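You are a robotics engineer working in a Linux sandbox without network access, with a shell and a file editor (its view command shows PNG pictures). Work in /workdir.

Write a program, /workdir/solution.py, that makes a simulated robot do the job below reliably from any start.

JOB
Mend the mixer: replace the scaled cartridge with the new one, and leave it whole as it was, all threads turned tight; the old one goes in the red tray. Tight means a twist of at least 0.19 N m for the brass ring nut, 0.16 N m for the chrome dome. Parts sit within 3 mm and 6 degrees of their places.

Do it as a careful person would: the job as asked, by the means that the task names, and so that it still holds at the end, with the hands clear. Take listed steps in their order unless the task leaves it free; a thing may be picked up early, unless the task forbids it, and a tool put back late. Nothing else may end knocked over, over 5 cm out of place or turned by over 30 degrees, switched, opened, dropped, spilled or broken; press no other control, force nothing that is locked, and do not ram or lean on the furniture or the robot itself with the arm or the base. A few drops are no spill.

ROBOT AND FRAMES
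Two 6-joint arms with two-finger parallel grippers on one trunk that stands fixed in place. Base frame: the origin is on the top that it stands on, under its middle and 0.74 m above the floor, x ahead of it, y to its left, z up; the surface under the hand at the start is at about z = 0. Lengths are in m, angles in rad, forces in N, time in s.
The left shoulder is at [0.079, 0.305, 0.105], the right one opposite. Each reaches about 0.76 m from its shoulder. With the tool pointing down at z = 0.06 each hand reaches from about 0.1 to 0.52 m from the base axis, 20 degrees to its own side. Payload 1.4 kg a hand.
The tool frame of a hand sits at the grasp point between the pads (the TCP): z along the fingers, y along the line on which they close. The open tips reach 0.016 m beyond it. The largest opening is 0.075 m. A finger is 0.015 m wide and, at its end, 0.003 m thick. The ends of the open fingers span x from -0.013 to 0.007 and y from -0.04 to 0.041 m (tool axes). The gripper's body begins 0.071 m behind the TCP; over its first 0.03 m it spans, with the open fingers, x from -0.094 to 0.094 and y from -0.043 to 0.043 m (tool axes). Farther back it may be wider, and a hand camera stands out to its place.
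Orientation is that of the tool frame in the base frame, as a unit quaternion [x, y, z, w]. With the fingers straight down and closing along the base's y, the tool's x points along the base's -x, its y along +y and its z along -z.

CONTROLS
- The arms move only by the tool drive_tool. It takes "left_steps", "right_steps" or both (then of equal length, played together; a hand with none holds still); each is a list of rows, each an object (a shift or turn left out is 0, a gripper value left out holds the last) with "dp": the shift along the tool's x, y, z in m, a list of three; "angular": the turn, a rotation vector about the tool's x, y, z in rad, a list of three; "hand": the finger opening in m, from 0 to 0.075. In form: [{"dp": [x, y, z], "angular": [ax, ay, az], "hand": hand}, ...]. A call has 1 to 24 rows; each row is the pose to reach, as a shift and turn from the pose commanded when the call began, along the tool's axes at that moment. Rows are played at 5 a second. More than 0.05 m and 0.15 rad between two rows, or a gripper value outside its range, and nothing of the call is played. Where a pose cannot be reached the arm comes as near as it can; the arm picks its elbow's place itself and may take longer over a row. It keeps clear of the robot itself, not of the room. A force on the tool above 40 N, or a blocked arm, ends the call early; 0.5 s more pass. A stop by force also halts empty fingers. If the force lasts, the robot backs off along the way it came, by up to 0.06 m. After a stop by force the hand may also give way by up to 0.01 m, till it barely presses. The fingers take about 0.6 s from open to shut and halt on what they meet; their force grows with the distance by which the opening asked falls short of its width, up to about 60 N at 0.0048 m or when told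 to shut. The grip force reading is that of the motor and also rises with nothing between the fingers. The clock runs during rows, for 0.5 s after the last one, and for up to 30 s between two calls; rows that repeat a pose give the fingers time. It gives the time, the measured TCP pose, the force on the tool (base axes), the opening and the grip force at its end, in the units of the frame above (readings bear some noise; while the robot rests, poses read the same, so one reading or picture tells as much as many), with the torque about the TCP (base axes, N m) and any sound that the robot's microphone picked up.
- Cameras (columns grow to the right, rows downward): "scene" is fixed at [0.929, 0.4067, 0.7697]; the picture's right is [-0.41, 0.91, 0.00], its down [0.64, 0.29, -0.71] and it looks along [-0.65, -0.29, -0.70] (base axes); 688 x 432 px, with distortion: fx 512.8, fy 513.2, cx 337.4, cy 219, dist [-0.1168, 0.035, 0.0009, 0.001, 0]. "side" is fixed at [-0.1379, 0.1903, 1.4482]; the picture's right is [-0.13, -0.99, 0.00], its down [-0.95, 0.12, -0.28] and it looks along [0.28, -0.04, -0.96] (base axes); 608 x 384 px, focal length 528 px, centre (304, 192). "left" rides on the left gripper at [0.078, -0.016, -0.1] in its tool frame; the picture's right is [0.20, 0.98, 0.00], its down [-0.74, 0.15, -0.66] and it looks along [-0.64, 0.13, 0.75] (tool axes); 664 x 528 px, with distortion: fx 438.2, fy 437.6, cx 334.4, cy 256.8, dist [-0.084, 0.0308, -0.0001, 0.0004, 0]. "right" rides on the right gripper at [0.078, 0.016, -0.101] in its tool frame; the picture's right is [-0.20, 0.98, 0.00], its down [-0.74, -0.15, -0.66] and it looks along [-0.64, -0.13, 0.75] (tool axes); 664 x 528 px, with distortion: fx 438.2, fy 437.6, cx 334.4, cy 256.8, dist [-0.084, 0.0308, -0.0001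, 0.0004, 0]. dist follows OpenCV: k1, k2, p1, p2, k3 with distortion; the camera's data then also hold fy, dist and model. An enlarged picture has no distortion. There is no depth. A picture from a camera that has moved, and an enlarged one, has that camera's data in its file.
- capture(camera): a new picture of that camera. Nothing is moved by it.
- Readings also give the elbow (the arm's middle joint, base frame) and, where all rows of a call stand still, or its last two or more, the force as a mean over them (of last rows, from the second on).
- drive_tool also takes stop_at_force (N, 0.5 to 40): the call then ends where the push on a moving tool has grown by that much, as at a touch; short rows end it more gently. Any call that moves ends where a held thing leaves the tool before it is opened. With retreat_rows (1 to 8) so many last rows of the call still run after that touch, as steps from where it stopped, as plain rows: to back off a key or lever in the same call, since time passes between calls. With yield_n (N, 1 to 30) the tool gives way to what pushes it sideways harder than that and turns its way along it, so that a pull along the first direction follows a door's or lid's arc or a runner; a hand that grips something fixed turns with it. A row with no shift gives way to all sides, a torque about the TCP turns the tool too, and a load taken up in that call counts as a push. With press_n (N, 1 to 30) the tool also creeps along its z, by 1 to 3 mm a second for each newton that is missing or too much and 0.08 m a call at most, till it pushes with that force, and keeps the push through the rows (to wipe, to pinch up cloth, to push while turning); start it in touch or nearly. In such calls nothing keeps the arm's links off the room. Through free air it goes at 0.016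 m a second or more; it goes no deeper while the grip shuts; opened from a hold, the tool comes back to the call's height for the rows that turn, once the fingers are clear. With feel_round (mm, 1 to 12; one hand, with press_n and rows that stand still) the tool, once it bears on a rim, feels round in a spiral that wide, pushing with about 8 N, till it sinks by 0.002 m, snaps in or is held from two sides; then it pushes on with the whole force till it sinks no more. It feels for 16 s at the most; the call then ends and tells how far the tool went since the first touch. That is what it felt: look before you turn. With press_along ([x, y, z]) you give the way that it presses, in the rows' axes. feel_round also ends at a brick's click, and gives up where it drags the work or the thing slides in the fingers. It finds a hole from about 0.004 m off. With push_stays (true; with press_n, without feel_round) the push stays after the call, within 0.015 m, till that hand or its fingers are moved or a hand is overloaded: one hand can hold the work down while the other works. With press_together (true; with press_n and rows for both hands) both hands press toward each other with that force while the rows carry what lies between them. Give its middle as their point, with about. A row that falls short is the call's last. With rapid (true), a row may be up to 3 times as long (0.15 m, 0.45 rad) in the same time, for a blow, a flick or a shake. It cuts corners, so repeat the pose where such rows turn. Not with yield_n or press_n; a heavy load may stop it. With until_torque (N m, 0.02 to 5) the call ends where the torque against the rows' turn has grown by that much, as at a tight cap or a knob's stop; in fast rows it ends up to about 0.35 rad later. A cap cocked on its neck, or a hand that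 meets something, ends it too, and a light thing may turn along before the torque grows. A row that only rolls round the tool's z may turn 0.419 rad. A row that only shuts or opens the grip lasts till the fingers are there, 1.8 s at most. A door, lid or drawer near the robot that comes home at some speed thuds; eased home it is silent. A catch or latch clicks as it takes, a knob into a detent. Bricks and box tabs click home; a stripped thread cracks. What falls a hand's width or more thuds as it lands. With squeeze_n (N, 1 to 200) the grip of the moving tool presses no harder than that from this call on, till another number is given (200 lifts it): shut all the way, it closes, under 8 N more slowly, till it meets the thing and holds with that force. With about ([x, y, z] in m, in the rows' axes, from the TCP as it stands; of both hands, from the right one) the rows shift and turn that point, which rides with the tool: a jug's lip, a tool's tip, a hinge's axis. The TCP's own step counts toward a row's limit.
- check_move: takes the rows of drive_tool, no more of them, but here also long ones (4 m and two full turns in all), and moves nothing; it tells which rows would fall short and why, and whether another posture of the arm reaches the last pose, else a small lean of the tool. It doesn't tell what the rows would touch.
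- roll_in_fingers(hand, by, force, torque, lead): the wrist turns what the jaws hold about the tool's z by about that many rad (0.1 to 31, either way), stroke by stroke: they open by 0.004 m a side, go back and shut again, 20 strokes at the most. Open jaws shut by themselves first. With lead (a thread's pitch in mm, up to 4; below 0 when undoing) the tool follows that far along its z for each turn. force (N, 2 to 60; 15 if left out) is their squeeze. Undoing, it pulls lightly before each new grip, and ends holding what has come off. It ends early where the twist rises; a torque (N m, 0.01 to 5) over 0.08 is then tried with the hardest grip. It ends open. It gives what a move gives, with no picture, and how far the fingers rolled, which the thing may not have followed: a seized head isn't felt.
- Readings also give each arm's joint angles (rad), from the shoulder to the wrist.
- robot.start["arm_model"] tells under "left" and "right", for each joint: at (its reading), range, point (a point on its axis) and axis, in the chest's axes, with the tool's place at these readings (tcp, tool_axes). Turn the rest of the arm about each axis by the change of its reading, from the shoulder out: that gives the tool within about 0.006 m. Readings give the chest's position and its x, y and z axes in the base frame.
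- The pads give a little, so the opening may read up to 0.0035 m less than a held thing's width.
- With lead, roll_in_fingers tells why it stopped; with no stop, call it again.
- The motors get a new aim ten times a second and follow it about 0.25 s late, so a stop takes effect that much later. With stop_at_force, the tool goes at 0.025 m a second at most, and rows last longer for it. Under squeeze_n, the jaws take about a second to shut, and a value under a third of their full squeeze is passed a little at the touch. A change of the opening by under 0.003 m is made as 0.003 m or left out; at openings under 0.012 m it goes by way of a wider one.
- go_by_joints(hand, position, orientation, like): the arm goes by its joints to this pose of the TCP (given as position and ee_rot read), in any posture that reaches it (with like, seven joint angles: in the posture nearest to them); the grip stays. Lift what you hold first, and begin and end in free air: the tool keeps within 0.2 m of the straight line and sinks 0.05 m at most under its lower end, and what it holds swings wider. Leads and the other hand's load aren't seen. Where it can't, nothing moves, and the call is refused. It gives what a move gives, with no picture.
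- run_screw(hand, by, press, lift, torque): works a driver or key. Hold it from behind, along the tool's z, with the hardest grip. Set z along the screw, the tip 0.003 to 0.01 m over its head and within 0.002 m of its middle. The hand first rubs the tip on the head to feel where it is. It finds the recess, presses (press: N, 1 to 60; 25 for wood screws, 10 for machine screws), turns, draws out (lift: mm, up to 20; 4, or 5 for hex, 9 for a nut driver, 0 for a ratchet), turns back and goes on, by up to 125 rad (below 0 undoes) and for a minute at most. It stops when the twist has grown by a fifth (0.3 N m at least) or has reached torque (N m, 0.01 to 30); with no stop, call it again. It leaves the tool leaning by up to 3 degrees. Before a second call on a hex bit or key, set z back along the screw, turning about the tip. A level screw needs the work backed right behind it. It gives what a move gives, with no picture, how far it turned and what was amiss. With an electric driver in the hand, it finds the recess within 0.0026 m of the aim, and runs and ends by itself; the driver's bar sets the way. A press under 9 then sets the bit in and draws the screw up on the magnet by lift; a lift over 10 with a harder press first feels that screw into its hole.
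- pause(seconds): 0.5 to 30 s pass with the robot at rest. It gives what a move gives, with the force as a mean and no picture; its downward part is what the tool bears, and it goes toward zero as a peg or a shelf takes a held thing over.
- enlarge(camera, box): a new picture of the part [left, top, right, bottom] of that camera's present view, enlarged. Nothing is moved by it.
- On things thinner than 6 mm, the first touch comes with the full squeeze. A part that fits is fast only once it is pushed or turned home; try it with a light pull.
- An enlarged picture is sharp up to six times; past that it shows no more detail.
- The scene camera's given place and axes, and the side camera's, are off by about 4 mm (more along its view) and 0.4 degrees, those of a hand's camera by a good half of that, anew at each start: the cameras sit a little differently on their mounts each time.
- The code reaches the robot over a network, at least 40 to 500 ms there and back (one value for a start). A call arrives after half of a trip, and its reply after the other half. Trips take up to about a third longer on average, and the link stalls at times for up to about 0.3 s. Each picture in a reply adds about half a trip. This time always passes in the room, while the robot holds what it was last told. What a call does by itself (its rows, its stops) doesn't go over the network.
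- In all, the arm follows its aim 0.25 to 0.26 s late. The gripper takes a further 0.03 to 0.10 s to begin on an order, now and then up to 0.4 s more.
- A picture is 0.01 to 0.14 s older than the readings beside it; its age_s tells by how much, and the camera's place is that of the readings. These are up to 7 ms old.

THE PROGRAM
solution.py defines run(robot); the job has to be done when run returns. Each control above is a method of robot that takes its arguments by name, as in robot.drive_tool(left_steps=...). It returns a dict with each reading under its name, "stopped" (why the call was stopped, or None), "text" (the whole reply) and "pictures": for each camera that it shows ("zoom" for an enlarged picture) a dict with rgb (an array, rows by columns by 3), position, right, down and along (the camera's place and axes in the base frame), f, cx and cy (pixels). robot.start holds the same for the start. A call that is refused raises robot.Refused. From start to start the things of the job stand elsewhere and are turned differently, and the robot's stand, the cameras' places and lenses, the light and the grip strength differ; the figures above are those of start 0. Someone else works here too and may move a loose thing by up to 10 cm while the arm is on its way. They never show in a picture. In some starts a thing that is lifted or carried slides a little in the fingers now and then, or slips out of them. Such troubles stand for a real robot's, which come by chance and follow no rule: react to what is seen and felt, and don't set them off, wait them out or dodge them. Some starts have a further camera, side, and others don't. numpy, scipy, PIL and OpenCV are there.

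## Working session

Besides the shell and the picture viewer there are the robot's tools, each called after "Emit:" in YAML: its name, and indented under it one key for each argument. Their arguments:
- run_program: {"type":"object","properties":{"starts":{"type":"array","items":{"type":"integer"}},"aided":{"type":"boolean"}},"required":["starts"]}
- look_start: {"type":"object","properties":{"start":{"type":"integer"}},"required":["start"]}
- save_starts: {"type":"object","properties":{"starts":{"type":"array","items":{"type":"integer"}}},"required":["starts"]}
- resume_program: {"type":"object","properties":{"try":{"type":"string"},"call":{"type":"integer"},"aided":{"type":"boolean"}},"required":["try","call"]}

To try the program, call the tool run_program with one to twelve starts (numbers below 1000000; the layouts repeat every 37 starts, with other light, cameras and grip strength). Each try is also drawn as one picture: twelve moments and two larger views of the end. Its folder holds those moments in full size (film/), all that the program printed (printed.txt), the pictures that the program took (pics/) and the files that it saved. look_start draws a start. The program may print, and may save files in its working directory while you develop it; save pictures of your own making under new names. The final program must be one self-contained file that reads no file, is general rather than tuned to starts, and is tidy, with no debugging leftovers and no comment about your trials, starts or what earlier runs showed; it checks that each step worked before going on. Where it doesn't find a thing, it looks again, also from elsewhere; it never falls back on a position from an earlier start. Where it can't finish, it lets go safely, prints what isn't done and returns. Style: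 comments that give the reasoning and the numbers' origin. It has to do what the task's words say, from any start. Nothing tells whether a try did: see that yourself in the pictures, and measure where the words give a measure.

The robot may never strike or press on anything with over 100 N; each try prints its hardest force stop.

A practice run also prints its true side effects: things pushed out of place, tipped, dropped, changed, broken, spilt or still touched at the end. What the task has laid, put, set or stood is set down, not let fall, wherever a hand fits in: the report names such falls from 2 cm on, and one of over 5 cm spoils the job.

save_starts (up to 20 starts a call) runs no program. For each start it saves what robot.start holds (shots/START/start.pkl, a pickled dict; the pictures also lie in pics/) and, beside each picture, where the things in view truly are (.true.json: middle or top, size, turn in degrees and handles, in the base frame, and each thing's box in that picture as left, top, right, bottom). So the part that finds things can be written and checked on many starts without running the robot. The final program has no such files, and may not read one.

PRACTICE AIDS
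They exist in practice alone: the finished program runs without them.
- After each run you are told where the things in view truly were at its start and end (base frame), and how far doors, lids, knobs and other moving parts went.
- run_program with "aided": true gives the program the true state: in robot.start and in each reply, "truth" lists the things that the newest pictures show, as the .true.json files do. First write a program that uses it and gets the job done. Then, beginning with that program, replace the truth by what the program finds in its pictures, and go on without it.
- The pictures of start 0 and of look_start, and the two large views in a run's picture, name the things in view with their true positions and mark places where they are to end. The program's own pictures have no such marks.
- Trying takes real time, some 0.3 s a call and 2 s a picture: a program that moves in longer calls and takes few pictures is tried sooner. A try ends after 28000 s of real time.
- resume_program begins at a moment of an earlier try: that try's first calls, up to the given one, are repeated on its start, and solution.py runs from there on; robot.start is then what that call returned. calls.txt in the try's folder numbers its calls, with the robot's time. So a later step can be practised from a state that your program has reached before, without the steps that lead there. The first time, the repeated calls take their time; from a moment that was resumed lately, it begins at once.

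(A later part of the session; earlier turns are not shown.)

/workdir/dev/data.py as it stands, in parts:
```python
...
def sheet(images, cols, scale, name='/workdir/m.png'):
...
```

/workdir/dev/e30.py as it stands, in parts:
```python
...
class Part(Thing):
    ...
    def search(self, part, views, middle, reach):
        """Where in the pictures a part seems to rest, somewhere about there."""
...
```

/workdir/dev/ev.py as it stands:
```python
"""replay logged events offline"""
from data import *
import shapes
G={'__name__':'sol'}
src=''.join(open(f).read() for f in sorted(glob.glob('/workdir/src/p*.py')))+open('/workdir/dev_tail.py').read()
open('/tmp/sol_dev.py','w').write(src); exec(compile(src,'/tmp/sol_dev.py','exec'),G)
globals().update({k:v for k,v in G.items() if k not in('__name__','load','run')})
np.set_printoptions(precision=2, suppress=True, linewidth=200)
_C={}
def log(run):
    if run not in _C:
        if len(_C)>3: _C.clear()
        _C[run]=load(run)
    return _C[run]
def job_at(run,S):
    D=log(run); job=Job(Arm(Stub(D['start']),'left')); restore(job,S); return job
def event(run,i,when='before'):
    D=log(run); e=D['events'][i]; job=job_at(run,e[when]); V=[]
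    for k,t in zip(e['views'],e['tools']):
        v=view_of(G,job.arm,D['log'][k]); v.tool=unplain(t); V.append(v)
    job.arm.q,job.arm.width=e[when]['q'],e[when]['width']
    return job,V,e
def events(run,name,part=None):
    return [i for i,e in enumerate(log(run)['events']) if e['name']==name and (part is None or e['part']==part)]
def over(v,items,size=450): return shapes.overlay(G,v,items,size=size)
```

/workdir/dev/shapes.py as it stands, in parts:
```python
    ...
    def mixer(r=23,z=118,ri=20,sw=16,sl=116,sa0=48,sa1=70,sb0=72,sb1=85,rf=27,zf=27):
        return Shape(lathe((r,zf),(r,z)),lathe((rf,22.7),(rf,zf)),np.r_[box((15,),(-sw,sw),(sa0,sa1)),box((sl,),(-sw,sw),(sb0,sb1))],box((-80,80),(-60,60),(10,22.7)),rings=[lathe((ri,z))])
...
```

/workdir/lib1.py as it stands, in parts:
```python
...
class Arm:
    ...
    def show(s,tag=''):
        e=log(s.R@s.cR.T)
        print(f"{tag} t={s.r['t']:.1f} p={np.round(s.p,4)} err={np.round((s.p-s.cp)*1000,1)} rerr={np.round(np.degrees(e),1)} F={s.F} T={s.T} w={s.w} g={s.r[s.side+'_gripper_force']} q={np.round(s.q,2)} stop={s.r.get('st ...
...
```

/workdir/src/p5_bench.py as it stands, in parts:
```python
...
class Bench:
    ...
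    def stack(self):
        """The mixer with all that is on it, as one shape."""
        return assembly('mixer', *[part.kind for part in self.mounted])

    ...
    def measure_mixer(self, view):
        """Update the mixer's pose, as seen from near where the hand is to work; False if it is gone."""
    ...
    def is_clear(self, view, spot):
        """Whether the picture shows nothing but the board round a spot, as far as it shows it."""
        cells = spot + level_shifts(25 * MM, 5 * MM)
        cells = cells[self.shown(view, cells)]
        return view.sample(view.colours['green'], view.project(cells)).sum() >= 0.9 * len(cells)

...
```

Emit:
run_program:
  starts: [148,149,150,151,152,153,154,155,156,157,158,159]
  aided: true

```text
start 148: the program ran to its end; ended at 717 s after 306 calls; force stops 0; side effects: none; picture: runs/041_start148/film.png
truly, at the start (base frame, m): new cartridge middle [0.232, 0.484, 0.047], turned 71.0 degrees; chrome dome middle [0.382, 0.247, 0.126], turned 161.0 degrees; tap lever middle [0.348, 0.259, 0.152], turned 161.0 degrees; scrap top [0.36, 0.445, 0.014], turned -90.0 degrees; red tray middle [0.36, 0.445, 0.023], turned -90.0 degrees; basin mixer middle [0.365, 0.253, 0.064], turned 161.0 degrees; tap board middle [0.32, 0.22, 0.005], turned -90.0 degrees; basin mixer leaflet middle [0.581, -0.092, 0.133], turned -88.0 degrees; yellow t-shirt middle [0.49, 0.632, 0.022], its own corners (two of the hem, then the upper outer ends) [[0.513, 0.581, 0.003], [0.484, 0.636, 0.002], [0.552, 0.664, 0.001], [0.375, 0.588, 0.002]], the middle of its top edge [0.455, 0.677, 0.002], 22% lying open; iron middle [0.741, -0.52, 0.196], turned -90.0 degrees; iron heat dial middle [0.742, -0.535, 0.199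], turned to 0.0 degrees (shut 0.0, open 270.0)
truly, at the end (base frame, m): new cartridge middle [0.232, 0.484, 0.047], turned 71.0 degrees; brass ring nut middle [0.382, 0.245, 0.131], turned 174.0 degrees; chrome dome middle [0.349, 0.111, 0.018], turned -35.0 degrees; tap lever middle [0.223, 0.138, 0.026], turned 180.0 degrees; scaled cartridge middle [0.382, 0.245, 0.113], turned 165.0 degrees; scrap top [0.36, 0.445, 0.014], turned -90.0 degrees; basin mixer middle [0.365, 0.253, 0.064], turned 161.0 degrees; tap board middle [0.32, 0.22, 0.005], turned -90.0 degrees; basin mixer leaflet middle [0.581, -0.092, 0.133], turned -88.0 degrees; red tray middle [0.36, 0.445, 0.023], turned -90.0 degrees; iron middle [0.741, -0.52, 0.196], turned -90.0 degrees; iron heat dial middle [0.742, -0.535, 0.199], turned to 0.0 degrees (shut 0.0, open 270.0)
truly, parts that move: iron heat dial turns from 0 (shut) to 270 (open) degrees: 0 at the start, 0 to 0 on the way, 0 at the end
Trying again: injected drop.
Stopped, because the ring nut is nowhere to be found where the hand can get at it. Not done: remove the ring nut, remove the scaled cartridge, fit the new cartridge, fit the ring nut, fit the chrome dome, fit the lever.
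calls 306 views 89 real 1073 cpu 105

start 149: the program ran to its end; ended at 1094 s after 649 calls; force stops 0; side effects: none; picture: runs/041_start149/film.png
truly, at the start (base frame, m): new cartridge middle [0.212, 0.409, 0.047], turned 83.0 degrees; chrome dome middle [0.382, 0.247, 0.126], turned 161.0 degrees; tap lever middle [0.348, 0.259, 0.152], turned 161.0 degrees; scrap top [0.36, 0.445, 0.014], turned -90.0 degrees; red tray middle [0.36, 0.445, 0.023], turned -90.0 degrees; basin mixer middle [0.365, 0.253, 0.064], turned 161.0 degrees; tap board middle [0.32, 0.22, 0.005], turned -90.0 degrees; basin mixer leaflet middle [0.595, -0.063, 0.133], turned -93.0 degrees; yellow t-shirt middle [0.49, 0.632, 0.022], its own corners (two of the hem, then the upper outer ends) [[0.513, 0.581, 0.003], [0.484, 0.636, 0.002], [0.552, 0.664, 0.001], [0.375, 0.588, 0.002]], the middle of its top edge [0.455, 0.677, 0.002], 22% lying open; iron middle [0.741, -0.52, 0.196], turned -90.0 degrees; iron heat dial middle [0.742, -0.535, 0.199], turned to 0.0 degrees (shut 0.0, open 270.0)
truly, at the end (base frame, m): new cartridge middle [0.383, 0.245, 0.113], turned 162.0 degrees; chrome dome middle [0.382, 0.246, 0.126], turned 125.0 degrees; tap lever middle [0.348, 0.258, 0.152], turned 162.0 degrees; scaled cartridge middle [0.362, 0.442, 0.051], turned -151.0 degrees; scrap top [0.36, 0.445, 0.014], turned -90.0 degrees; basin mixer middle [0.365, 0.252, 0.064], turned 161.0 degrees; tap board middle [0.32, 0.22, 0.005], turned -90.0 degrees; red tray middle [0.36, 0.445, 0.023], turned -90.0 degrees; basin mixer leaflet middle [0.595, -0.063, 0.133], turned -93.0 degrees; iron middle [0.741, -0.52, 0.196], turned -90.0 degrees; iron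 heat dial middle [0.742, -0.535, 0.199], turned to 0.0 degrees (shut 0.0, open 270.0); yellow t-shirt middle [0.49, 0.632, 0.022], its own corners (two of the hem, then the upper outer ends) [[0.513, 0.581, 0.003], [0.484, 0.636, 0.002], [0.552, 0.664, 0.001], [0.375, 0.588, 0.002]], the middle of its top edge [0.455, 0.677, 0.002], 22% lying open
truly, parts that move: iron heat dial turns from 0 (shut) to 270 (open) degrees: 0 at the start, 0 to 0 on the way, 0 at the end
Trying again: injected drop.
Trying again: injected drop.
The mixer is mended.
calls 649 views 76 real 1525 cpu 72

start 150: the program ran to its end; ended at 1272 s after 702 calls; force stops 0; side effects: none; picture: runs/041_start150/film.png
truly, at the start (base frame, m): new cartridge middle [0.194, 0.442, 0.047], turned 3.0 degrees; chrome dome middle [0.382, 0.247, 0.126], turned 161.0 degrees; tap lever middle [0.348, 0.259, 0.152], turned 161.0 degrees; scrap top [0.36, 0.445, 0.014], turned -90.0 degrees; red tray middle [0.36, 0.445, 0.023], turned -90.0 degrees; basin mixer middle [0.365, 0.253, 0.064], turned 161.0 degrees; tap board middle [0.32, 0.22, 0.005], turned -90.0 degrees; basin mixer leaflet middle [0.594, -0.117, 0.133], turned -91.0 degrees; yellow t-shirt middle [0.49, 0.632, 0.022], its own corners (two of the hem, then the upper outer ends) [[0.513, 0.581, 0.003], [0.484, 0.636, 0.002], [0.552, 0.664, 0.001], [0.375, 0.588, 0.002]], the middle of its top edge [0.455, 0.677, 0.002], 22% lying open; iron middle [0.741, -0.52, 0.196], turned -90.0 degrees; iron heat dial middle [0.742, -0.535, 0.199], turned to 0.0 degrees (shut 0.0, open 270.0)
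truly, at the end (base frame, m): new cartridge middle [0.383, 0.246, 0.113], turned 162.0 degrees; chrome dome middle [0.383, 0.247, 0.126], turned -15.0 degrees; tap lever middle [0.348, 0.259, 0.152], turned 161.0 degrees; scaled cartridge middle [0.359, 0.444, 0.051], turned -149.0 degrees; scrap top [0.36, 0.445, 0.014], turned -90.0 degrees; basin mixer middle [0.366, 0.253, 0.064], turned 161.0 degrees; tap board middle [0.32, 0.22, 0.005], turned -90.0 degrees; basin mixer leaflet middle [0.594, -0.117, 0.133], turned -91.0 degrees; red tray middle [0.36, 0.445, 0.023], turned -90.0 degrees; iron middle [0.741, -0.52, 0.196], turned -90.0 degrees; iron heat dial middle [0.742, -0.535, 0.199], turned to 0.0 degrees (shut 0.0, open 270.0); yellow t-shirt middle [0.49, 0.632, 0.022], its own corners (two of the hem, then the upper outer ends) [[0.513, 0.581, 0.003], [0.484, 0.636, 0.002], [0.552, 0.664, 0.001], [0.375, 0.588, 0.002]], the middle of its top edge [0.455, 0.677, 0.002], 22% lying open
truly, parts that move: iron heat dial turns from 0 (shut) to 270 (open) degrees: 0 at the start, 0 to 0 on the way, 0 at the end
Trying again: injected drop.
Trying again: a move ended early: stopped in row 4 (left hand): the held thing left the tool; the commanded pose is now the measured one.
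Trying again: a move ended early: stopped in row 4 (left hand): the held thing left the tool; the commanded pose is now the measured one.
Trying again: injected drop.
The mixer is mended.
calls 702 views 98 real 1744 cpu 106

start 151: the program ran to its end; ended at 1126 s after 621 calls; force stops 0; side effects: none; picture: runs/041_start151/film.png
truly, at the start (base frame, m): new cartridge middle [0.137, 0.23, 0.017], turned 85.0 degrees; chrome dome middle [0.335, 0.195, 0.126], turned -180.0 degrees; tap lever middle [0.299, 0.195, 0.152], turned -180.0 degrees; scrap top [0.36, 0.345, 0.014], turned -90.0 degrees; red tray middle [0.36, 0.345, 0.023], turned -90.0 degrees; basin mixer middle [0.317, 0.195, 0.064], turned -180.0 degrees; tap board middle [0.32, 0.12, 0.005], turned -90.0 degrees; basin mixer leaflet middle [0.593, -0.146, 0.133], turned -95.0 degrees; yellow t-shirt middle [0.49, 0.532, 0.022], its own corners (two of the hem, then the upper outer ends) [[0.513, 0.481, 0.003], [0.484, 0.536, 0.002], [0.552, 0.564, 0.001], [0.375, 0.488, 0.002]], the middle of its top edge [0.455, 0.577, 0.002], 22% lying open
truly, at the end (base frame, m): new cartridge middle [0.336, 0.193, 0.113], turned 179.0 degrees; chrome dome middle [0.335, 0.194, 0.126], turned 15.0 degrees; tap lever middle [0.299, 0.193, 0.152], turned -178.0 degrees; scaled cartridge middle [0.359, 0.34, 0.051], turned -165.0 degrees; scrap top [0.36, 0.345, 0.014], turned -90.0 degrees; basin mixer middle [0.317, 0.194, 0.064], turned 180.0 degrees; tap board middle [0.32, 0.12, 0.005], turned -90.0 degrees; basin mixer leaflet middle [0.593, -0.146, 0.133], turned -95.0 degrees; red tray middle [0.36, 0.345, 0.023], turned -90.0 degrees; yellow t-shirt middle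 [0.49, 0.532, 0.022], its own corners (two of the hem, then the upper outer ends) [[0.513, 0.481, 0.003], [0.484, 0.536, 0.002], [0.552, 0.564, 0.001], [0.375, 0.488, 0.002]], the middle of its top edge [0.455, 0.577, 0.002], 22% lying open
Trying again: injected drop.
Trying again: injected drop.
The mixer is mended.
calls 621 views 67 real 1579 cpu 80

start 152: the program ran to its end; ended at 1122 s after 705 calls; force stops 0; side effects: none; picture: runs/041_start152/film.png
truly, at the start (base frame, m): new cartridge middle [0.215, 0.383, 0.047], turned 29.0 degrees; chrome dome middle [0.335, 0.195, 0.126], turned -180.0 degrees; tap lever middle [0.299, 0.195, 0.152], turned -180.0 degrees; scrap top [0.36, 0.345, 0.014], turned -90.0 degrees; red tray middle [0.36, 0.345, 0.023], turned -90.0 degrees; basin mixer middle [0.317, 0.195, 0.064], turned -180.0 degrees; basin mixer leaflet middle [0.589, -0.236, 0.133], turned -86.0 degrees; tap board middle [0.32, 0.12, 0.005], turned -90.0 degrees; yellow t-shirt middle [0.49, 0.532, 0.022], its own corners (two of the hem, then the upper outer ends) [[0.513, 0.481, 0.003], [0.484, 0.536, 0.002], [0.552, 0.564, 0.001], [0.375, 0.488, 0.002]], the middle of its top edge [0.455, 0.577, 0.002], 22% lying open
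truly, at the end (base frame, m): new cartridge middle [0.336, 0.194, 0.112], turned 179.0 degrees; chrome dome middle [0.335, 0.195, 0.126], turned 168.0 degrees; tap lever middle [0.299, 0.195, 0.152], turned -180.0 degrees; scaled cartridge middle [0.358, 0.343, 0.051], turned -166.0 degrees; scrap top [0.36, 0.345, 0.014], turned -90.0 degrees; basin mixer middle [0.317, 0.195, 0.064], turned 180.0 degrees; basin mixer leaflet middle [0.589, -0.236, 0.133], turned -86.0 degrees; tap board middle [0.32, 0.12, 0.005], turned -90.0 degrees; red tray middle [0.36, 0.345, 0.023], turned -90.0 degrees; yellow t-shirt middle [0.49, 0.532, 0.022], its own corners (two of the hem, then the upper outer ends) [[0.513, 0.481, 0.003], [0.484, 0.536, 0.002], [0.552, 0.564, 0.001], [0.375, 0.488, 0.002]], the middle of its top edge [0.455, 0.577, 0.002], 22% lying open
Trying again: injected drop.
Trying again: injected drop.
Trying again: the lever does not go on.
The mixer is mended.
calls 705 views 76 real 1618 cpu 75

start 153: the program ran to its end; ended at 1021 s after 635 calls; force stops 0; side effects: none; picture: runs/041_start153/film.png
truly, at the start (base frame, m): new cartridge middle [0.2, 0.356, 0.047], turned 134.0 degrees; chrome dome middle [0.335, 0.195, 0.126], turned -180.0 degrees; tap lever middle [0.299, 0.195, 0.152], turned -180.0 degrees; scrap top [0.36, 0.345, 0.014], turned -90.0 degrees; red tray middle [0.36, 0.345, 0.023], turned -90.0 degrees; basin mixer middle [0.317, 0.195, 0.064], turned -180.0 degrees; basin mixer leaflet middle [0.593, -0.186, 0.133], turned -91.0 degrees; tap board middle [0.32, 0.12, 0.005], turned -90.0 degrees; yellow t-shirt middle [0.49, 0.532, 0.022], its own corners (two of the hem, then the upper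 outer ends) [[0.513, 0.481, 0.003], [0.484, 0.536, 0.002], [0.552, 0.564, 0.001], [0.375, 0.488, 0.002]], the middle of its top edge [0.455, 0.577, 0.002], 22% lying open
truly, at the end (base frame, m): new cartridge middle [0.336, 0.194, 0.113], turned 179.0 degrees; chrome dome middle [0.335, 0.195, 0.126], turned 159.0 degrees; tap lever middle [0.299, 0.194, 0.152], turned -178.0 degrees; scaled cartridge middle [0.362, 0.344, 0.051], turned -165.0 degrees; scrap top [0.36, 0.345, 0.014], turned -90.0 degrees; basin mixer middle [0.317, 0.195, 0.064], turned 180.0 degrees; tap board middle [0.32, 0.12, 0.005], turned -90.0 degrees; basin mixer leaflet middle [0.593, -0.186, 0.133], turned -91.0 degrees; red tray middle [0.36, 0.345, 0.023], turned -90.0 degrees; yellow t-shirt middle [0.49, 0.532, 0.022], its own corners (two of the hem, then the upper outer ends) [[0.513, 0.481, 0.003], [0.484, 0.536, 0.002], [0.552, 0.564, 0.001], [0.375, 0.488, 0.002]], the middle of its top edge [0.455, 0.577, 0.002], 22% lying open
Trying again: injected drop.
Trying again: injected drop.
The mixer is mended.
calls 635 views 75 real 1450 cpu 72

start 154: the program ran to its end; ended at 1595 s after 830 calls; force stops 0; side effects: none; picture: runs/041_start154/film.png
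truly, at the start (base frame, m): new cartridge middle [0.133, 0.405, 0.017], turned -86.0 degrees; chrome dome middle [0.382, 0.247, 0.126], turned 161.0 degrees; tap lever middle [0.348, 0.259, 0.152], turned 161.0 degrees; scrap top [0.36, 0.445, 0.014], turned -90.0 degrees; red tray middle [0.36, 0.445, 0.023], turned -90.0 degrees; basin mixer middle [0.365, 0.253, 0.064], turned 161.0 degrees; tap board middle [0.32, 0.22, 0.005], turned -90.0 degrees; basin mixer leaflet middle [0.587, -0.12, 0.133], turned -92.0 degrees; yellow t-shirt middle [0.49, 0.632, 0.022], its own corners (two of the hem, then the upper outer ends) [[0.513, 0.581, 0.003], [0.484, 0.636, 0.002], [0.552, 0.664, 0.001], [0.375, 0.588, 0.002]], the middle of its top edge [0.455, 0.677, 0.002], 22% lying open; iron middle [0.741, -0.52, 0.196], turned -90.0 degrees
truly, at the end (base frame, m): new cartridge middle [0.383, 0.246, 0.113], turned 162.0 degrees; chrome dome middle [0.383, 0.247, 0.126], turned -6.0 degrees; tap lever middle [0.348, 0.257, 0.152], turned 163.0 degrees; scaled cartridge middle [0.363, 0.443, 0.051], turned -150.0 degrees; scrap top [0.36, 0.445, 0.014], turned -90.0 degrees; basin mixer middle [0.366, 0.253, 0.064], turned 161.0 degrees; tap board middle [0.32, 0.22, 0.005], turned -90.0 degrees; basin mixer leaflet middle [0.587, -0.12, 0.133], turned -92.0 degrees; red tray middle [0.36, 0.445, 0.023], turned -90.0 degrees; iron middle [0.741, -0.52, 0.196], turned -90.0 degrees; yellow t-shirt middle [0.49, 0.632, 0.022], its own corners (two of the hem, then the upper outer ends) [[0.513, 0.581, 0.003], [0.484, 0.636, 0.002], [0.552, 0.664, 0.001], [0.375, 0.588, 0.002]], the middle of its top edge [0.455, 0.677, 0.002], 22% lying open
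Trying again: injected drop.
Trying again: injected drop.
The mixer is mended.
calls 830 views 149 real 2103 cpu 247

start 155: the program ran to its end; ended at 1293 s after 697 calls; force stops 0; side effects: none; picture: runs/041_start155/film.png
truly, at the start (base frame, m): new cartridge middle [0.131, 0.443, 0.018], turned -85.0 degrees; chrome dome middle [0.382, 0.247, 0.126], turned 161.0 degrees; tap lever middle [0.348, 0.259, 0.152], turned 161.0 degrees; scrap top [0.36, 0.445, 0.014], turned -90.0 degrees; red tray middle [0.36, 0.445, 0.023], turned -90.0 degrees; basin mixer middle [0.365, 0.253, 0.064], turned 161.0 degrees; tap board middle [0.32, 0.22, 0.005], turned -90.0 degrees; basin mixer leaflet middle [0.613, -0.133, 0.133], turned -91.0 degrees; yellow t-shirt middle [0.49, 0.632, 0.022], its own corners (two of the hem, then the upper outer ends) [[0.513, 0.581, 0.003], [0.484, 0.636, 0.002], [0.552, 0.664, 0.001], [0.375, 0.588, 0.002]], the middle of its top edge [0.455, 0.677, 0.002], 22% lying open; iron middle [0.741, -0.52, 0.196], turned -90.0 degrees
truly, at the end (base frame, m): new cartridge middle [0.382, 0.245, 0.113], turned 162.0 degrees; chrome dome middle [0.382, 0.246, 0.126], turned 134.0 degrees; tap lever middle [0.348, 0.258, 0.152], turned 162.0 degrees; scaled cartridge middle [0.363, 0.444, 0.051], turned -150.0 degrees; scrap top [0.36, 0.445, 0.014], turned -90.0 degrees; basin mixer middle [0.365, 0.252, 0.064], turned 161.0 degrees; tap board middle [0.32, 0.22, 0.005], turned -90.0 degrees; basin mixer leaflet middle [0.613, -0.133, 0.133], turned -91.0 degrees; red tray middle [0.36, 0.445, 0.023], turned -90.0 degrees; iron middle [0.741, -0.52, 0.196], turned -90.0 degrees; yellow t-shirt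 middle [0.49, 0.632, 0.022], its own corners (two of the hem, then the upper outer ends) [[0.513, 0.581, 0.003], [0.484, 0.636, 0.002], [0.552, 0.664, 0.001], [0.375, 0.588, 0.002]], the middle of its top edge [0.455, 0.677, 0.002], 22% lying open
truly, parts that move: iron heat dial turns from 0 (shut) to 270 (open) degrees: 0 at the start, 0 to 0 on the way, 0 at the end
Trying again: injected drop.
Trying again: injected drop.
The mixer is mended.
calls 697 views 95 real 1783 cpu 169

start 156: the program ran to its end; ended at 973 s after 536 calls; force stops 0; side effects: none; picture: runs/041_start156/film.png
truly, at the start (base frame, m): new cartridge middle [0.215, 0.496, 0.047], turned -75.0 degrees; chrome dome middle [0.382, 0.247, 0.126], turned 161.0 degrees; tap lever middle [0.348, 0.259, 0.152], turned 161.0 degrees; scrap top [0.36, 0.445, 0.014], turned -90.0 degrees; red tray middle [0.36, 0.445, 0.023], turned -90.0 degrees; basin mixer middle [0.365, 0.253, 0.064], turned 161.0 degrees; tap board middle [0.32, 0.22, 0.005], turned -90.0 degrees; basin mixer leaflet middle [0.571, -0.045, 0.133], turned -89.0 degrees; yellow t-shirt middle [0.49, 0.632, 0.022], its own corners (two of the hem, then the upper outer ends) [[0.513, 0.581, 0.003], [0.484, 0.636, 0.002], [0.552, 0.664, 0.001], [0.375, 0.588, 0.002]], the middle of its top edge [0.455, 0.677, 0.002], 22% lying open; iron middle [0.741, -0.52, 0.196], turned -90.0 degrees
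truly, at the end (base frame, m): new cartridge middle [0.383, 0.246, 0.113], turned 162.0 degrees; chrome dome middle [0.382, 0.247, 0.126], turned 168.0 degrees; tap lever middle [0.348, 0.257, 0.152], turned 163.0 degrees; scaled cartridge middle [0.358, 0.443, 0.051], turned -59.0 degrees; scrap top [0.36, 0.445, 0.014], turned -90.0 degrees; basin mixer middle [0.365, 0.253, 0.064], turned 161.0 degrees; tap board middle [0.32, 0.22, 0.005], turned -90.0 degrees; red tray middle [0.36, 0.445, 0.023], turned -90.0 degrees; basin mixer leaflet middle [0.571, -0.045, 0.133], turned -89.0 degrees; iron middle [0.741, -0.52, 0.196], turned -90.0 degrees; yellow t-shirt middle [0.49, 0.632, 0.022], its own corners (two of the hem, then the upper outer ends) [[0.513, 0.581, 0.003], [0.484, 0.636, 0.002], [0.552, 0.664, 0.001], [0.375, 0.588, 0.002]], the middle of its top edge [0.455, 0.677, 0.002], 22% lying open
truly, parts that move: iron heat dial turns from 0 (shut) to 270 (open) degrees: 0 at the start, 0 to 0 on the way, 0 at the end
Trying again: injected drop.
Trying again: injected drop.
The mixer is mended.
calls 536 views 69 real 1469 cpu 126

start 157: the program ran to its end; ended at 1425 s after 806 calls; force stops 0; side effects: none; picture: runs/041_start157/film.png
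truly, at the start (base frame, m): new cartridge middle [0.14, 0.453, 0.018], turned -87.0 degrees; chrome dome middle [0.382, 0.247, 0.126], turned 161.0 degrees; tap lever middle [0.348, 0.259, 0.152], turned 161.0 degrees; scrap top [0.36, 0.445, 0.014], turned -90.0 degrees; red tray middle [0.36, 0.445, 0.023], turned -90.0 degrees; basin mixer middle [0.365, 0.253, 0.064], turned 161.0 degrees; tap board middle [0.32, 0.22, 0.005], turned -90.0 degrees; basin mixer leaflet middle [0.594, -0.136, 0.133], turned -95.0 degrees; yellow t-shirt middle [0.49, 0.632, 0.022], its own corners (two of the hem, then the upper outer ends) [[0.513, 0.581, 0.003], [0.484, 0.636, 0.002], [0.552, 0.664, 0.001], [0.375, 0.588, 0.002]], the middle of its top edge [0.455, 0.677, 0.002], 22% lying open; iron middle [0.741, -0.52, 0.196], turned -90.0 degrees
truly, at the end (base frame, m): new cartridge middle [0.383, 0.246, 0.113], turned 161.0 degrees; chrome dome middle [0.383, 0.247, 0.126], turned -15.0 degrees; tap lever middle [0.349, 0.258, 0.152], turned 162.0 degrees; scaled cartridge middle [0.36, 0.443, 0.051], turned -150.0 degrees; scrap top [0.361, 0.445, 0.014], turned -90.0 degrees; basin mixer middle [0.366, 0.252, 0.064], turned 161.0 degrees; tap board middle [0.321, 0.22, 0.005], turned -90.0 degrees; basin mixer leaflet middle [0.594, -0.136, 0.133], turned -95.0 degrees; red tray middle [0.361, 0.445, 0.023], turned -90.0 degrees; iron middle [0.741, -0.52, 0.196], turned -90.0 degrees; yellow t-shirt middle [0.49, 0.632, 0.022], its own corners (two of the hem, then the upper outer ends) [[0.513, 0.581, 0.003], [0.484, 0.636, 0.002], [0.552, 0.664, 0.001], [0.375, 0.588, 0.002]], the middle of its top edge [0.455, 0.677, 0.002], 22% lying open
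Trying again: injected drop.
Trying again: a move ended early: stopped in row 5 (left hand): the held thing left the tool; the commanded pose is now the measured one.
Trying again: injected drop.
The mixer is mended.
calls 806 views 98 real 1992 cpu 192

start 158: the program ran to its end; ended at 1028 s after 517 calls; force stops 0; side effects: none; picture: runs/041_start158/film.png
truly, at the start (base frame, m): new cartridge middle [0.229, 0.361, 0.047], turned -133.0 degrees; chrome dome middle [0.335, 0.195, 0.126], turned -180.0 degrees; tap lever middle [0.299, 0.195, 0.152], turned -180.0 degrees; scrap top [0.36, 0.345, 0.014], turned -90.0 degrees; red tray middle [0.36, 0.345, 0.023], turned -90.0 degrees; basin mixer middle [0.317, 0.195, 0.064], turned -180.0 degrees; basin mixer leaflet middle [0.6, -0.191, 0.133], turned -87.0 degrees; tap board middle [0.32, 0.12, 0.005], turned -90.0 degrees; yellow t-shirt middle [0.49, 0.532, 0.022], its own corners (two of the hem, then the upper outer ends) [[0.513, 0.481, 0.003], [0.484, 0.536, 0.002], [0.552, 0.564, 0.001], [0.375, 0.488, 0.002]], the middle of its top edge [0.455, 0.577, 0.002], 22% lying open
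truly, at the end (base frame, m): new cartridge middle [0.335, 0.194, 0.113], turned -179.0 degrees; chrome dome middle [0.335, 0.195, 0.126], turned 19.0 degrees; tap lever middle [0.299, 0.194, 0.152], turned -179.0 degrees; scaled cartridge middle [0.36, 0.343, 0.051], turned -166.0 degrees; scrap top [0.36, 0.345, 0.014], turned -90.0 degrees; basin mixer middle [0.317, 0.195, 0.064], turned 180.0 degrees; tap board middle [0.32, 0.12, 0.005], turned -90.0 degrees; basin mixer leaflet middle [0.6, -0.191, 0.133], turned -87.0 degrees; red tray middle [0.36, 0.345, 0.023], turned -90.0 degrees; yellow t-shirt middle [0.49, 0.532, 0.022], its own corners (two of the hem, then the upper outer ends) [[0.513, 0.481, 0.003], [0.484, 0.536, 0.002], [0.552, 0.564, 0.001], [0.375, 0.488, 0.002]], the middle of its top edge [0.455, 0.577, 0.002], 22% lying open
Trying again: injected drop.
Trying again: injected drop.
The mixer is mended.
calls 517 views 62 real 1437 cpu 87

start 159: the program ran to its end; ended at 881 s after 548 calls; force stops 0; side effects: none; picture: runs/041_start159/film.png
truly, at the start (base frame, m): new cartridge middle [0.238, 0.362, 0.047], turned 154.0 degrees; chrome dome middle [0.335, 0.195, 0.126], turned -180.0 degrees; tap lever middle [0.299, 0.195, 0.152], turned -180.0 degrees; scrap top [0.36, 0.345, 0.014], turned -90.0 degrees; red tray middle [0.36, 0.345, 0.023], turned -90.0 degrees; basin mixer middle [0.317, 0.195, 0.064], turned -180.0 degrees; basin mixer leaflet middle [0.571, -0.219, 0.133], turned -88.0 degrees; tap board middle [0.32, 0.12, 0.005], turned -90.0 degrees; yellow t-shirt middle [0.49, 0.532, 0.022], its own corners (two of the hem, then the upper outer ends) [[0.513, 0.481, 0.003], [0.484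, 0.536, 0.002], [0.552, 0.564, 0.001], [0.375, 0.488, 0.002]], the middle of its top edge [0.455, 0.577, 0.002], 22% lying open
truly, at the end (base frame, m): new cartridge middle [0.335, 0.195, 0.113], turned 180.0 degrees; chrome dome middle [0.335, 0.195, 0.126], turned -161.0 degrees; tap lever middle [0.299, 0.194, 0.152], turned -178.0 degrees; scaled cartridge middle [0.356, 0.344, 0.051], turned -163.0 degrees; scrap top [0.36, 0.345, 0.014], turned -90.0 degrees; basin mixer middle [0.317, 0.195, 0.064], turned 180.0 degrees; basin mixer leaflet middle [0.571, -0.219, 0.133], turned -88.0 degrees; tap board middle [0.32, 0.12, 0.005], turned -90.0 degrees; red tray middle [0.36, 0.345, 0.023], turned -90.0 degrees; yellow t-shirt middle [0.49, 0.532, 0.022], its own corners (two of the hem, then the upper outer ends) [[0.513, 0.481, 0.003], [0.484, 0.536, 0.002], [0.552, 0.564, 0.001], [0.375, 0.488, 0.002]], the middle of its top edge [0.455, 0.577, 0.002], 22% lying open
Trying again: injected drop.
Trying again: injected drop.
The mixer is mended.
calls 548 views 68 real 1338 cpu 61
```

```bash
cd /workdir/runs; cat > ../dev/show.sh <<'E'
#!/bin/bash
# show.sh RUN from to
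awk -v a=${2:-0} -v b=${3:-9999} '{n=$0; sub(/^\[ */,"",n); n=n+0; if($0 !~ /^\[/ || (n>=a && n<=b)) print}' /workdir/runs/$1/notes.txt | grep -v "measure_held.* True\|twist\|free True\|is_clear.* True\|flank\|measure_mixer.* True\|would fall short\|torque grew" | sed 's/true [a-z]* d=/T/g; s/mine d=/M/g; s/a move ended early: stopped in//; s/(left hand): the held thing left the tool; the commanded pose is now the measured one/slip/; s/  */ /g; s/yaw=/y/g; s/tilt=/t/g' | cut -c1-${4:-170}
E
chmod +x ../dev/show.sh; ../dev/show.sh 041_start148 140 310 | grep -v closed; echo; ../dev/show.sh 041_start152 500 710 | grep -v closed
```

```text
[143] DROP remove_nut 0 10
[144] RECOVER injected drop w=0.0 z=194 T[ -0. -2.1 118. ] y13 t14
[155] e9 places nut v27 8 [] d=[-47.9 -29.8 33.8] ; d=[ -63.8 -139.1 24.2] ; d=[-69. 129.8 24.3] | T[ -0. -2.1 118. ] y13 t14
[161] e10 recognise nut v30 0.12 [] M[-81.1 -43. 44. ] y-97 t75 | T[ -0. -2.1 118. ] y13 t14
[167] e11 recognise nut v33 0.23 [] M[ -34.9 -136.6 29.6] y75 t176 | T[ -0. -2.1 118. ] y13 t14
[183] e12 places nut v40 7 [] d=[ -61.4 -132.3 24.3] ; d=[-37.1 -28.8 36.8] ; d=[-201.2 -281.6 14.3] | true nut(old) d=[ -0. -2.1 118. ] y13 t14
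[189] e13 recognise nut v43 0.28 [] M[ -34. -137.3 27.9] y18 t176 | true nut(old) d=[ -0. -2.1 118. ] y13 t14
[195] e14 recognise nut v46 0.17 [] M[-69. -53.3 42.6] y-82 t75 | T[ -0. -2.1 118. ] y13 t14
[202] e15 recognise nut v49 0.08 [] M[-194.3 -274.9 10.4] y66 t89 | true nut(old) d=[ -0. -2.1 118. ] y13 t14
[212] e16 places nut v53 10 [] d=[-54.2 -20.7 34.3] ; d=[-61.8 133.3 24.3] ; d=[111.5 283.8 14.3] | T[ -0. -2.1 118. ] y13 t14
[218] e17 recognise nut v56 0.23 [] M[-67.1 -52.9 40.2] y-89 t72 | T[ -0. -2.1 118. ] y13 t14
[225] e18 recognise nut v59 0.07 [] M[-67.9 160.8 32.4] y-154 t105 | T[ -0. -2.1 118. ] y13 t14
[232] e19 recognise nut v62 0.36 [] M[101.3 294. 22.6] y-109 t132 | T[ -0. -2.1 118. ] y13 t14
[239] e20 recognise nut v65 0.1 [] M[ 26.4 161.5 38.9] y-149 t119 | T[ -0. -2.1 118. ] y13 t14
[239] pick nut pad [ 0. -0. 5.] z [9.2 1.1 3.7] access 0.22
[243] e21 measure nut v66 True [0.34] M[ 91.4 284.5 26.7] y-116 t131 | true nut(old) d=[ -0. -2.1 118. ] y13 t14
[249] press from -> short 2.8 lag 3.0 F=1.1 w=55.7 
[272] e22 places nut v73 9 [] d=[-63. -25.7 32.1] ; d=[ -62.1 -143.2 24.3] ; d=[-25. -18.7 37. ] | true nut(old) d=[ -0. -2.1 118. ] y13 t14
[279] e23 recognise nut v76 0.16 [] M[-72.8 -47.1 54.3] y-102 t110 | true nut(old) d=[ -0. -2.1 118. ] y13 t14
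[285] e24 recognise nut v79 0.21 [] M[ -35.3 -136. 30.4] y-39 t172 | true nut(old) d=[ -0. -2.1 118. ] y13 t14
[291] e25 recognise nut v82 0.24 [] M[-34.9 20.4 55.8] y-109 t134 | T[ -0. -2.1 118. ] y13 t14
[297] e26 recognise nut v85 0.09 [] M[-161. -119.6 25.9] y113 t104 | true nut(old) d=[ -0. -2.1 118. ] y13 t14
[304] e27 recognise nut v88 0.15 [] M[45.2 31.3 32.3] y78 t20 | T[ -0. -2.1 118. ] y13 t14
[304] RECOVER the fingers missed the ring nut w=74.9 z=255 -

[502] press from -> short 1.0 lag 1.1 F=0.7 w=72.0 
[522] press from M[ 0.4 0.3 135.7] y-19 t0 | T[ 2. 1. 131.] y169 t1 -> short 3.7 lag 3.7 F=11.1 w=45.8 T[ 0. 0. 120.] y169 t0
[551] == fit lever t=930.4 cpu=71
[551] pick lever pad [-0. -0. 14.7] z [-3.4 -0. -9.4] access 1.00
[556] e44 measure lever v70 True [0.76] M[-101.1 -130.1 9.8] y-14 t0 | T[-104.2 -125.3 10. ] y-15 t0
[562] press from -> short 0.3 lag 0.3 F=1.3 w=70.8 
[581] press from M[ 0.1 -0.1 156.6] y-0 t0 | T[ -3. 2. 157.] y0 t2 -> short 9.7 lag 6.9 F=17.1 w=43.7 T[ -3. 2. 148.] y0 t1
[589] press from M[ 2. 0.3 157.2] y0 t0 | T[ -1. 1. 157.] y0 t1 -> short 8.8 lag 6.1 F=15.9 w=43.7 T[ -2. 2. 148.] y0 t1
[597] press from M[ -2.2 -0. 156.5] y-0 t0 | T[ -5. 2. 157.] y0 t2 -> short 9.6 lag 6.8 F=17.7 w=43.7 T[ -6. 2. 148.] y0 t0
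[607] press from M[ 0.2 1.9 156.9] y0 t0 | T[ -3. 3. 157.] y0 t1 -> short 9.1 lag 6.3 F=17.6 w=43.7 T[ -3. 4. 148.] y0 t1
[616] press from M[ 0. -2.2 157.3] y0 t0 | T[ -3. 0. 157.] y0 t1 -> short 9.0 lag 6.2 F=14.5 w=43.7 T[ -3. -1. 148.] y0 t1
[627] press from M[ -0.9 0.3 157.2] y4 t0 | T[ -3.1 2.5 158. ] y4 t1 -> short 9.1 lag 6.3 F=16.4 w=43.7 T[ -4.1 1.5 148. ] y4 t1
[637] press from M[ -0. -0.4 156.8] y-4 t0 | T[ -3. 1.1 157. ] y-3 t1 -> short 9.2 lag 6.4 F=18.6 w=43.7 T[ -4. 2.1 148. ] y-3 t1
[638] RECOVER the lever does not go on w=43.7 z=169 T[ -4.1 1.5 148. ] y-4 t1
[649] press from M[ -99.1 -131.9 18.3] y-29 t0 | T[-103.8 -126. 17. ] y-30 t1 -> short 1.6 lag 1.6 F=7.1 w=43.7 T[-102.8 -126. 10. ] y-30 t0
[653] pick lever pad [ 0. -0. 14.7] z [-3.4 -0. -9.4] access 1.00
[657] e49 measure lever v73 True [0.74] M[-100.1 -131.4 9.9] y-30 t0 | T[-103.8 -126. 10. ] y-30 t0
[663] press from -> short -0.8 lag -0.8 F=1.6 w=70.8 
[683] press from M[ 0.1 -0.5 156. ] y0 t0 | T[ -2. 0. 156.] y0 t0 -> short 10.6 lag 7.8 F=17.9 w=43.9 T[ -2. 0. 146.] y0 t1
[693] press from M[ 2.4 -0. 156.8] y0 t0 | T[ 1. 0. 156.] y0 t0 -> short 0.6 lag 0.6 F=-0.1 w=43.9 T[ -0. 0.6 137. ] y1 t0
[698] ! heard: snap
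[698] press from M[ 1.5 -0.7 137.9] y0 t0 | T[ -0. 0.6 137. ] y1 t0 -> short 8.5 lag 6.6 F=16.5 w=43.9 T[ -0. 0. 135.] y0 t1
```

```bash
cd /workdir/dev; grep "measure_held\|measure_mixer" ../runs/041_start152/notes.txt | cut -c1-190 | tail -12; cat > d51.py <<'E'
from ev import *
r='041_start152'; tiles=[]
for i in events(r,'measure_mixer')[-3:-1]:
    job,V,e=event(r,i,'after'); v=V[0]
    load=job.load(v.tool)
    tiles.append(over(v,[(job.stack(),job.mixer.pose,load),(load[0].shape,load[0].pose,[])],650))
sheet(tiles,2,1)
E
python d51.py
```

```text
[380]   e36 measure_held new v65 True [0.69, 0.72] mine d=[-14.   -0.1 131.7] yaw=-0 tilt=1 | true new d=[-14.   0. 130.] yaw=0 tilt=0
[380]   e37 measure_mixer  v65 True [0.59] moved [ 0.  -0.3 -0.5] z=0.1
[432]   e39 measure_held nut v67 True [0.56, 0.58] mine d=[  2.8 -35.6 163.1] yaw=-20 tilt=1 | true nut d=[  1. -37. 163.] yaw=-2 tilt=0
[432]   e40 measure_mixer  v67 True [0.73] moved [-1.   1.2  2.8] z=2.9
[512]   e42 measure_held dome v69 True [0.6, 0.63] mine d=[ 11.3  10.5 168.4] yaw=-19 tilt=0 | true dome d=[ 12.  11. 165.] yaw=169 tilt=1
[512]   e43 measure_mixer  v69 True [0.62] moved [ 1.  -0.1 -0.8] z=2.0
[570]   e45 measure_held lever v71 True [0.48, 0.63] mine d=[  0.9  35.  167. ] yaw=0 tilt=2 | true lever d=[ -2.  35. 167.] yaw=0 tilt=1
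[570]   e46 measure_mixer  v71 True [0.63] moved [-0.6  0.6  1.4] z=3.4
[644]   e47 measure_held lever v72 True [0.77, 0.77] mine d=[-101.1 -134.1   60.9] yaw=-28 tilt=1 | true lever d=[-104.5 -128.5   61. ] yaw=-29 tilt=0
[671]   e50 measure_held lever v74 True [0.56, 0.58] mine d=[  1.8  35.2 168.2] yaw=1 tilt=0 | true lever d=[ -0.  36. 167.] yaw=0 tilt=0
[671]   e51 measure_mixer  v74 True [0.64] moved [ 0.5 -0.7 -0.4] z=3.1
[705]   e52 measure_mixer  v75 True [0.57] moved [ 1.8 -1.  -4.4] z=-1.4
```

View /workdir/m.png

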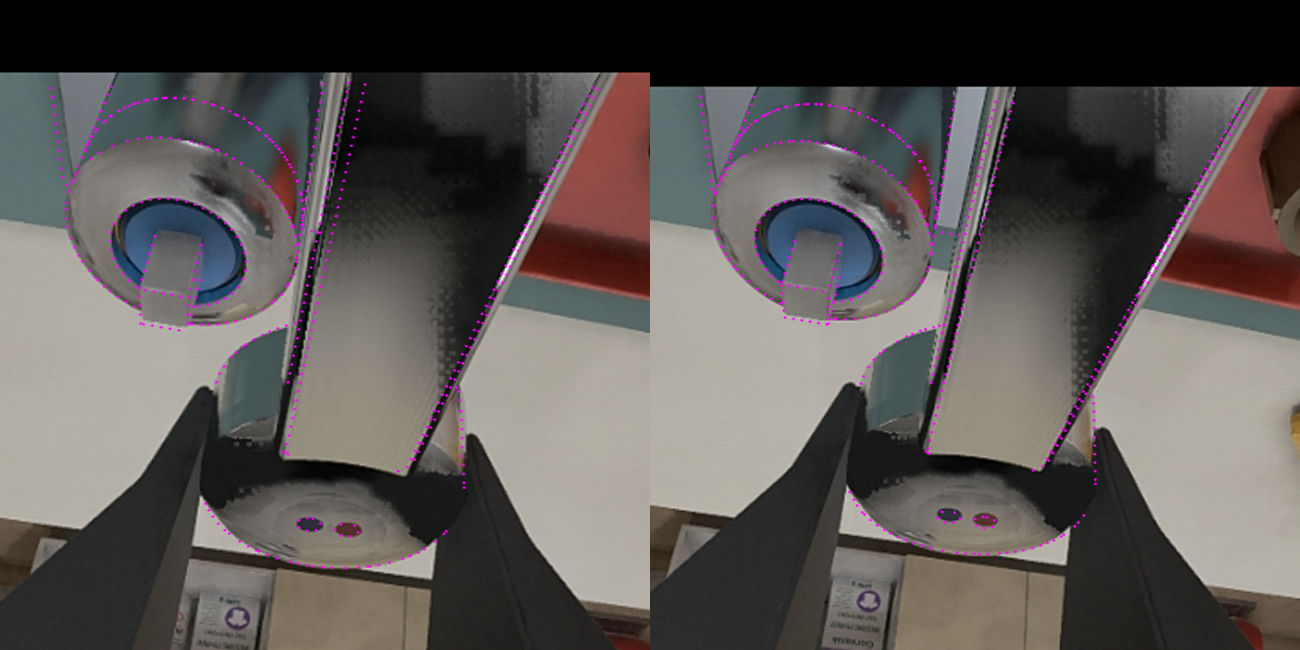

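```bash
cd /workdir/dev; cat > d52.py <<'E'
import glob,re,numpy as np,collections,sys
np.set_printoptions(precision=1,suppress=True,linewidth=200)
R=collections.defaultdict(list)
for f in sorted(glob.glob('/workdir/runs/0*/notes.txt')):
    if f.split('/')[-2]<sys.argv[1]: continue
    step=None; z=None
    for l in open(f):
        m=re.search(r'== (\w+) (.*) t=',l)
        if m: step=(m[1],m[2]); first=True
        m=re.search(r'measure_mixer.* z=(\S+)',l)
        if m: z=float(m[1])
        m=re.search(r'press from mine d=\[(.*?)\].*?\| true (\w+) d=\[(.*?)\] yaw=(\S+) tilt=(\d+) -> short (\S+)',l)
        if m and step and step[0]=='fit' and first:
            a=np.array(m[1].split(),float); b=np.array(m[3].split(),float)
            if np.hypot(*a[:2])<4 and a[2]>115: first=False; R[m[2]].append([*(b-a),z,float(m[6])>7.5])
for k,v in R.items():
    v=np.array(v); print(k,len(v),'mean',v.mean(0),'sd',v.std(0),'miss',v[:,4].sum(),'corr x~z',np.corrcoef(v[:,0],v[:,3])[0,1].round(2),'dz~z',np.corrcoef(v[:,2],v[:,3])[0,1].round(2))
print(np.array(R['lever'])[:,[0,1,2,3,4]].T)
E
python d52.py 036
```

```text
new 34 mean [-0.  -0.8 -1.9  0.1  0.1] sd [0.7 1.2 0.9 0.6 0.3] miss 3.0 corr x~z 0.04 dz~z -0.69
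nut 33 mean [-1.2 -0.5 -2.3  2.1  0.2] sd [1.1 1.  0.9 1.2 0.4] miss 5.0 corr x~z -0.42 dz~z -0.19
dome 32 mean [ 1.9 -0.5 -4.2  1.9  0.1] sd [1.3 1.4 0.9 1.  0.2] miss 2.0 corr x~z -0.62 dz~z -0.24
lever 31 mean [-0.7  0.  -1.8  1.6  0.1] sd [1.  1.1 1.5 0.7 0.3] miss 3.0 corr x~z -0.16 dz~z -0.32
[[-1.4  1.1  0.7  0.4 -2.2 -0.7 -0.7 -2.1 -1.2 -0.4 -0.5 -1.4 -0.2 -0.7 -1.5 -0.1 -2.4  0.  -1.1 -1.7  0.8 -1.2 -0.1 -3.1 -0.7  0.   1.7 -0.6 -0.5 -1.  -1.6]
 [-1.5  0.5  0.4  1.3 -2.2  0.8  0.8  1.6 -0.5 -1.4  0.3 -0.4 -0.2  1.1  0.   0.5 -1.  -0.4  0.8  1.3  0.8 -1.8  0.5  2.1  0.3 -0.8 -1.5 -0.5 -0.9 -0.7  1.5]
 [-0.9 -2.6 -3.5 -1.8 -0.7 -1.2 -3.  -0.2 -1.3 -2.7 -3.8 -0.8 -3.8 -3.7 -0.8 -1.   0.7 -3.9  0.   0.5 -2.8 -4.3 -0.6  0.4 -0.9 -2.1 -3.9 -2.4 -2.5 -0.3 -0.9]
 [ 1.4  0.8  0.6  2.1  1.   0.6  2.7  1.1  1.3  2.2  2.1  1.   2.5  3.1  1.4  1.5  1.7  1.7  0.8  1.3  0.9  2.5  0.9  3.4  1.4  1.9  1.4  2.4  2.2  1.6  0.5]
 [ 0.   0.   0.   0.   0.   0.   0.   0.   0.   0.   0.   0.   1.   0.   0.   0.   1.   0.   0.   0.   0.   0.   0.   1.   0.   0.   0.   0.   0.   0.   0. ]]
```

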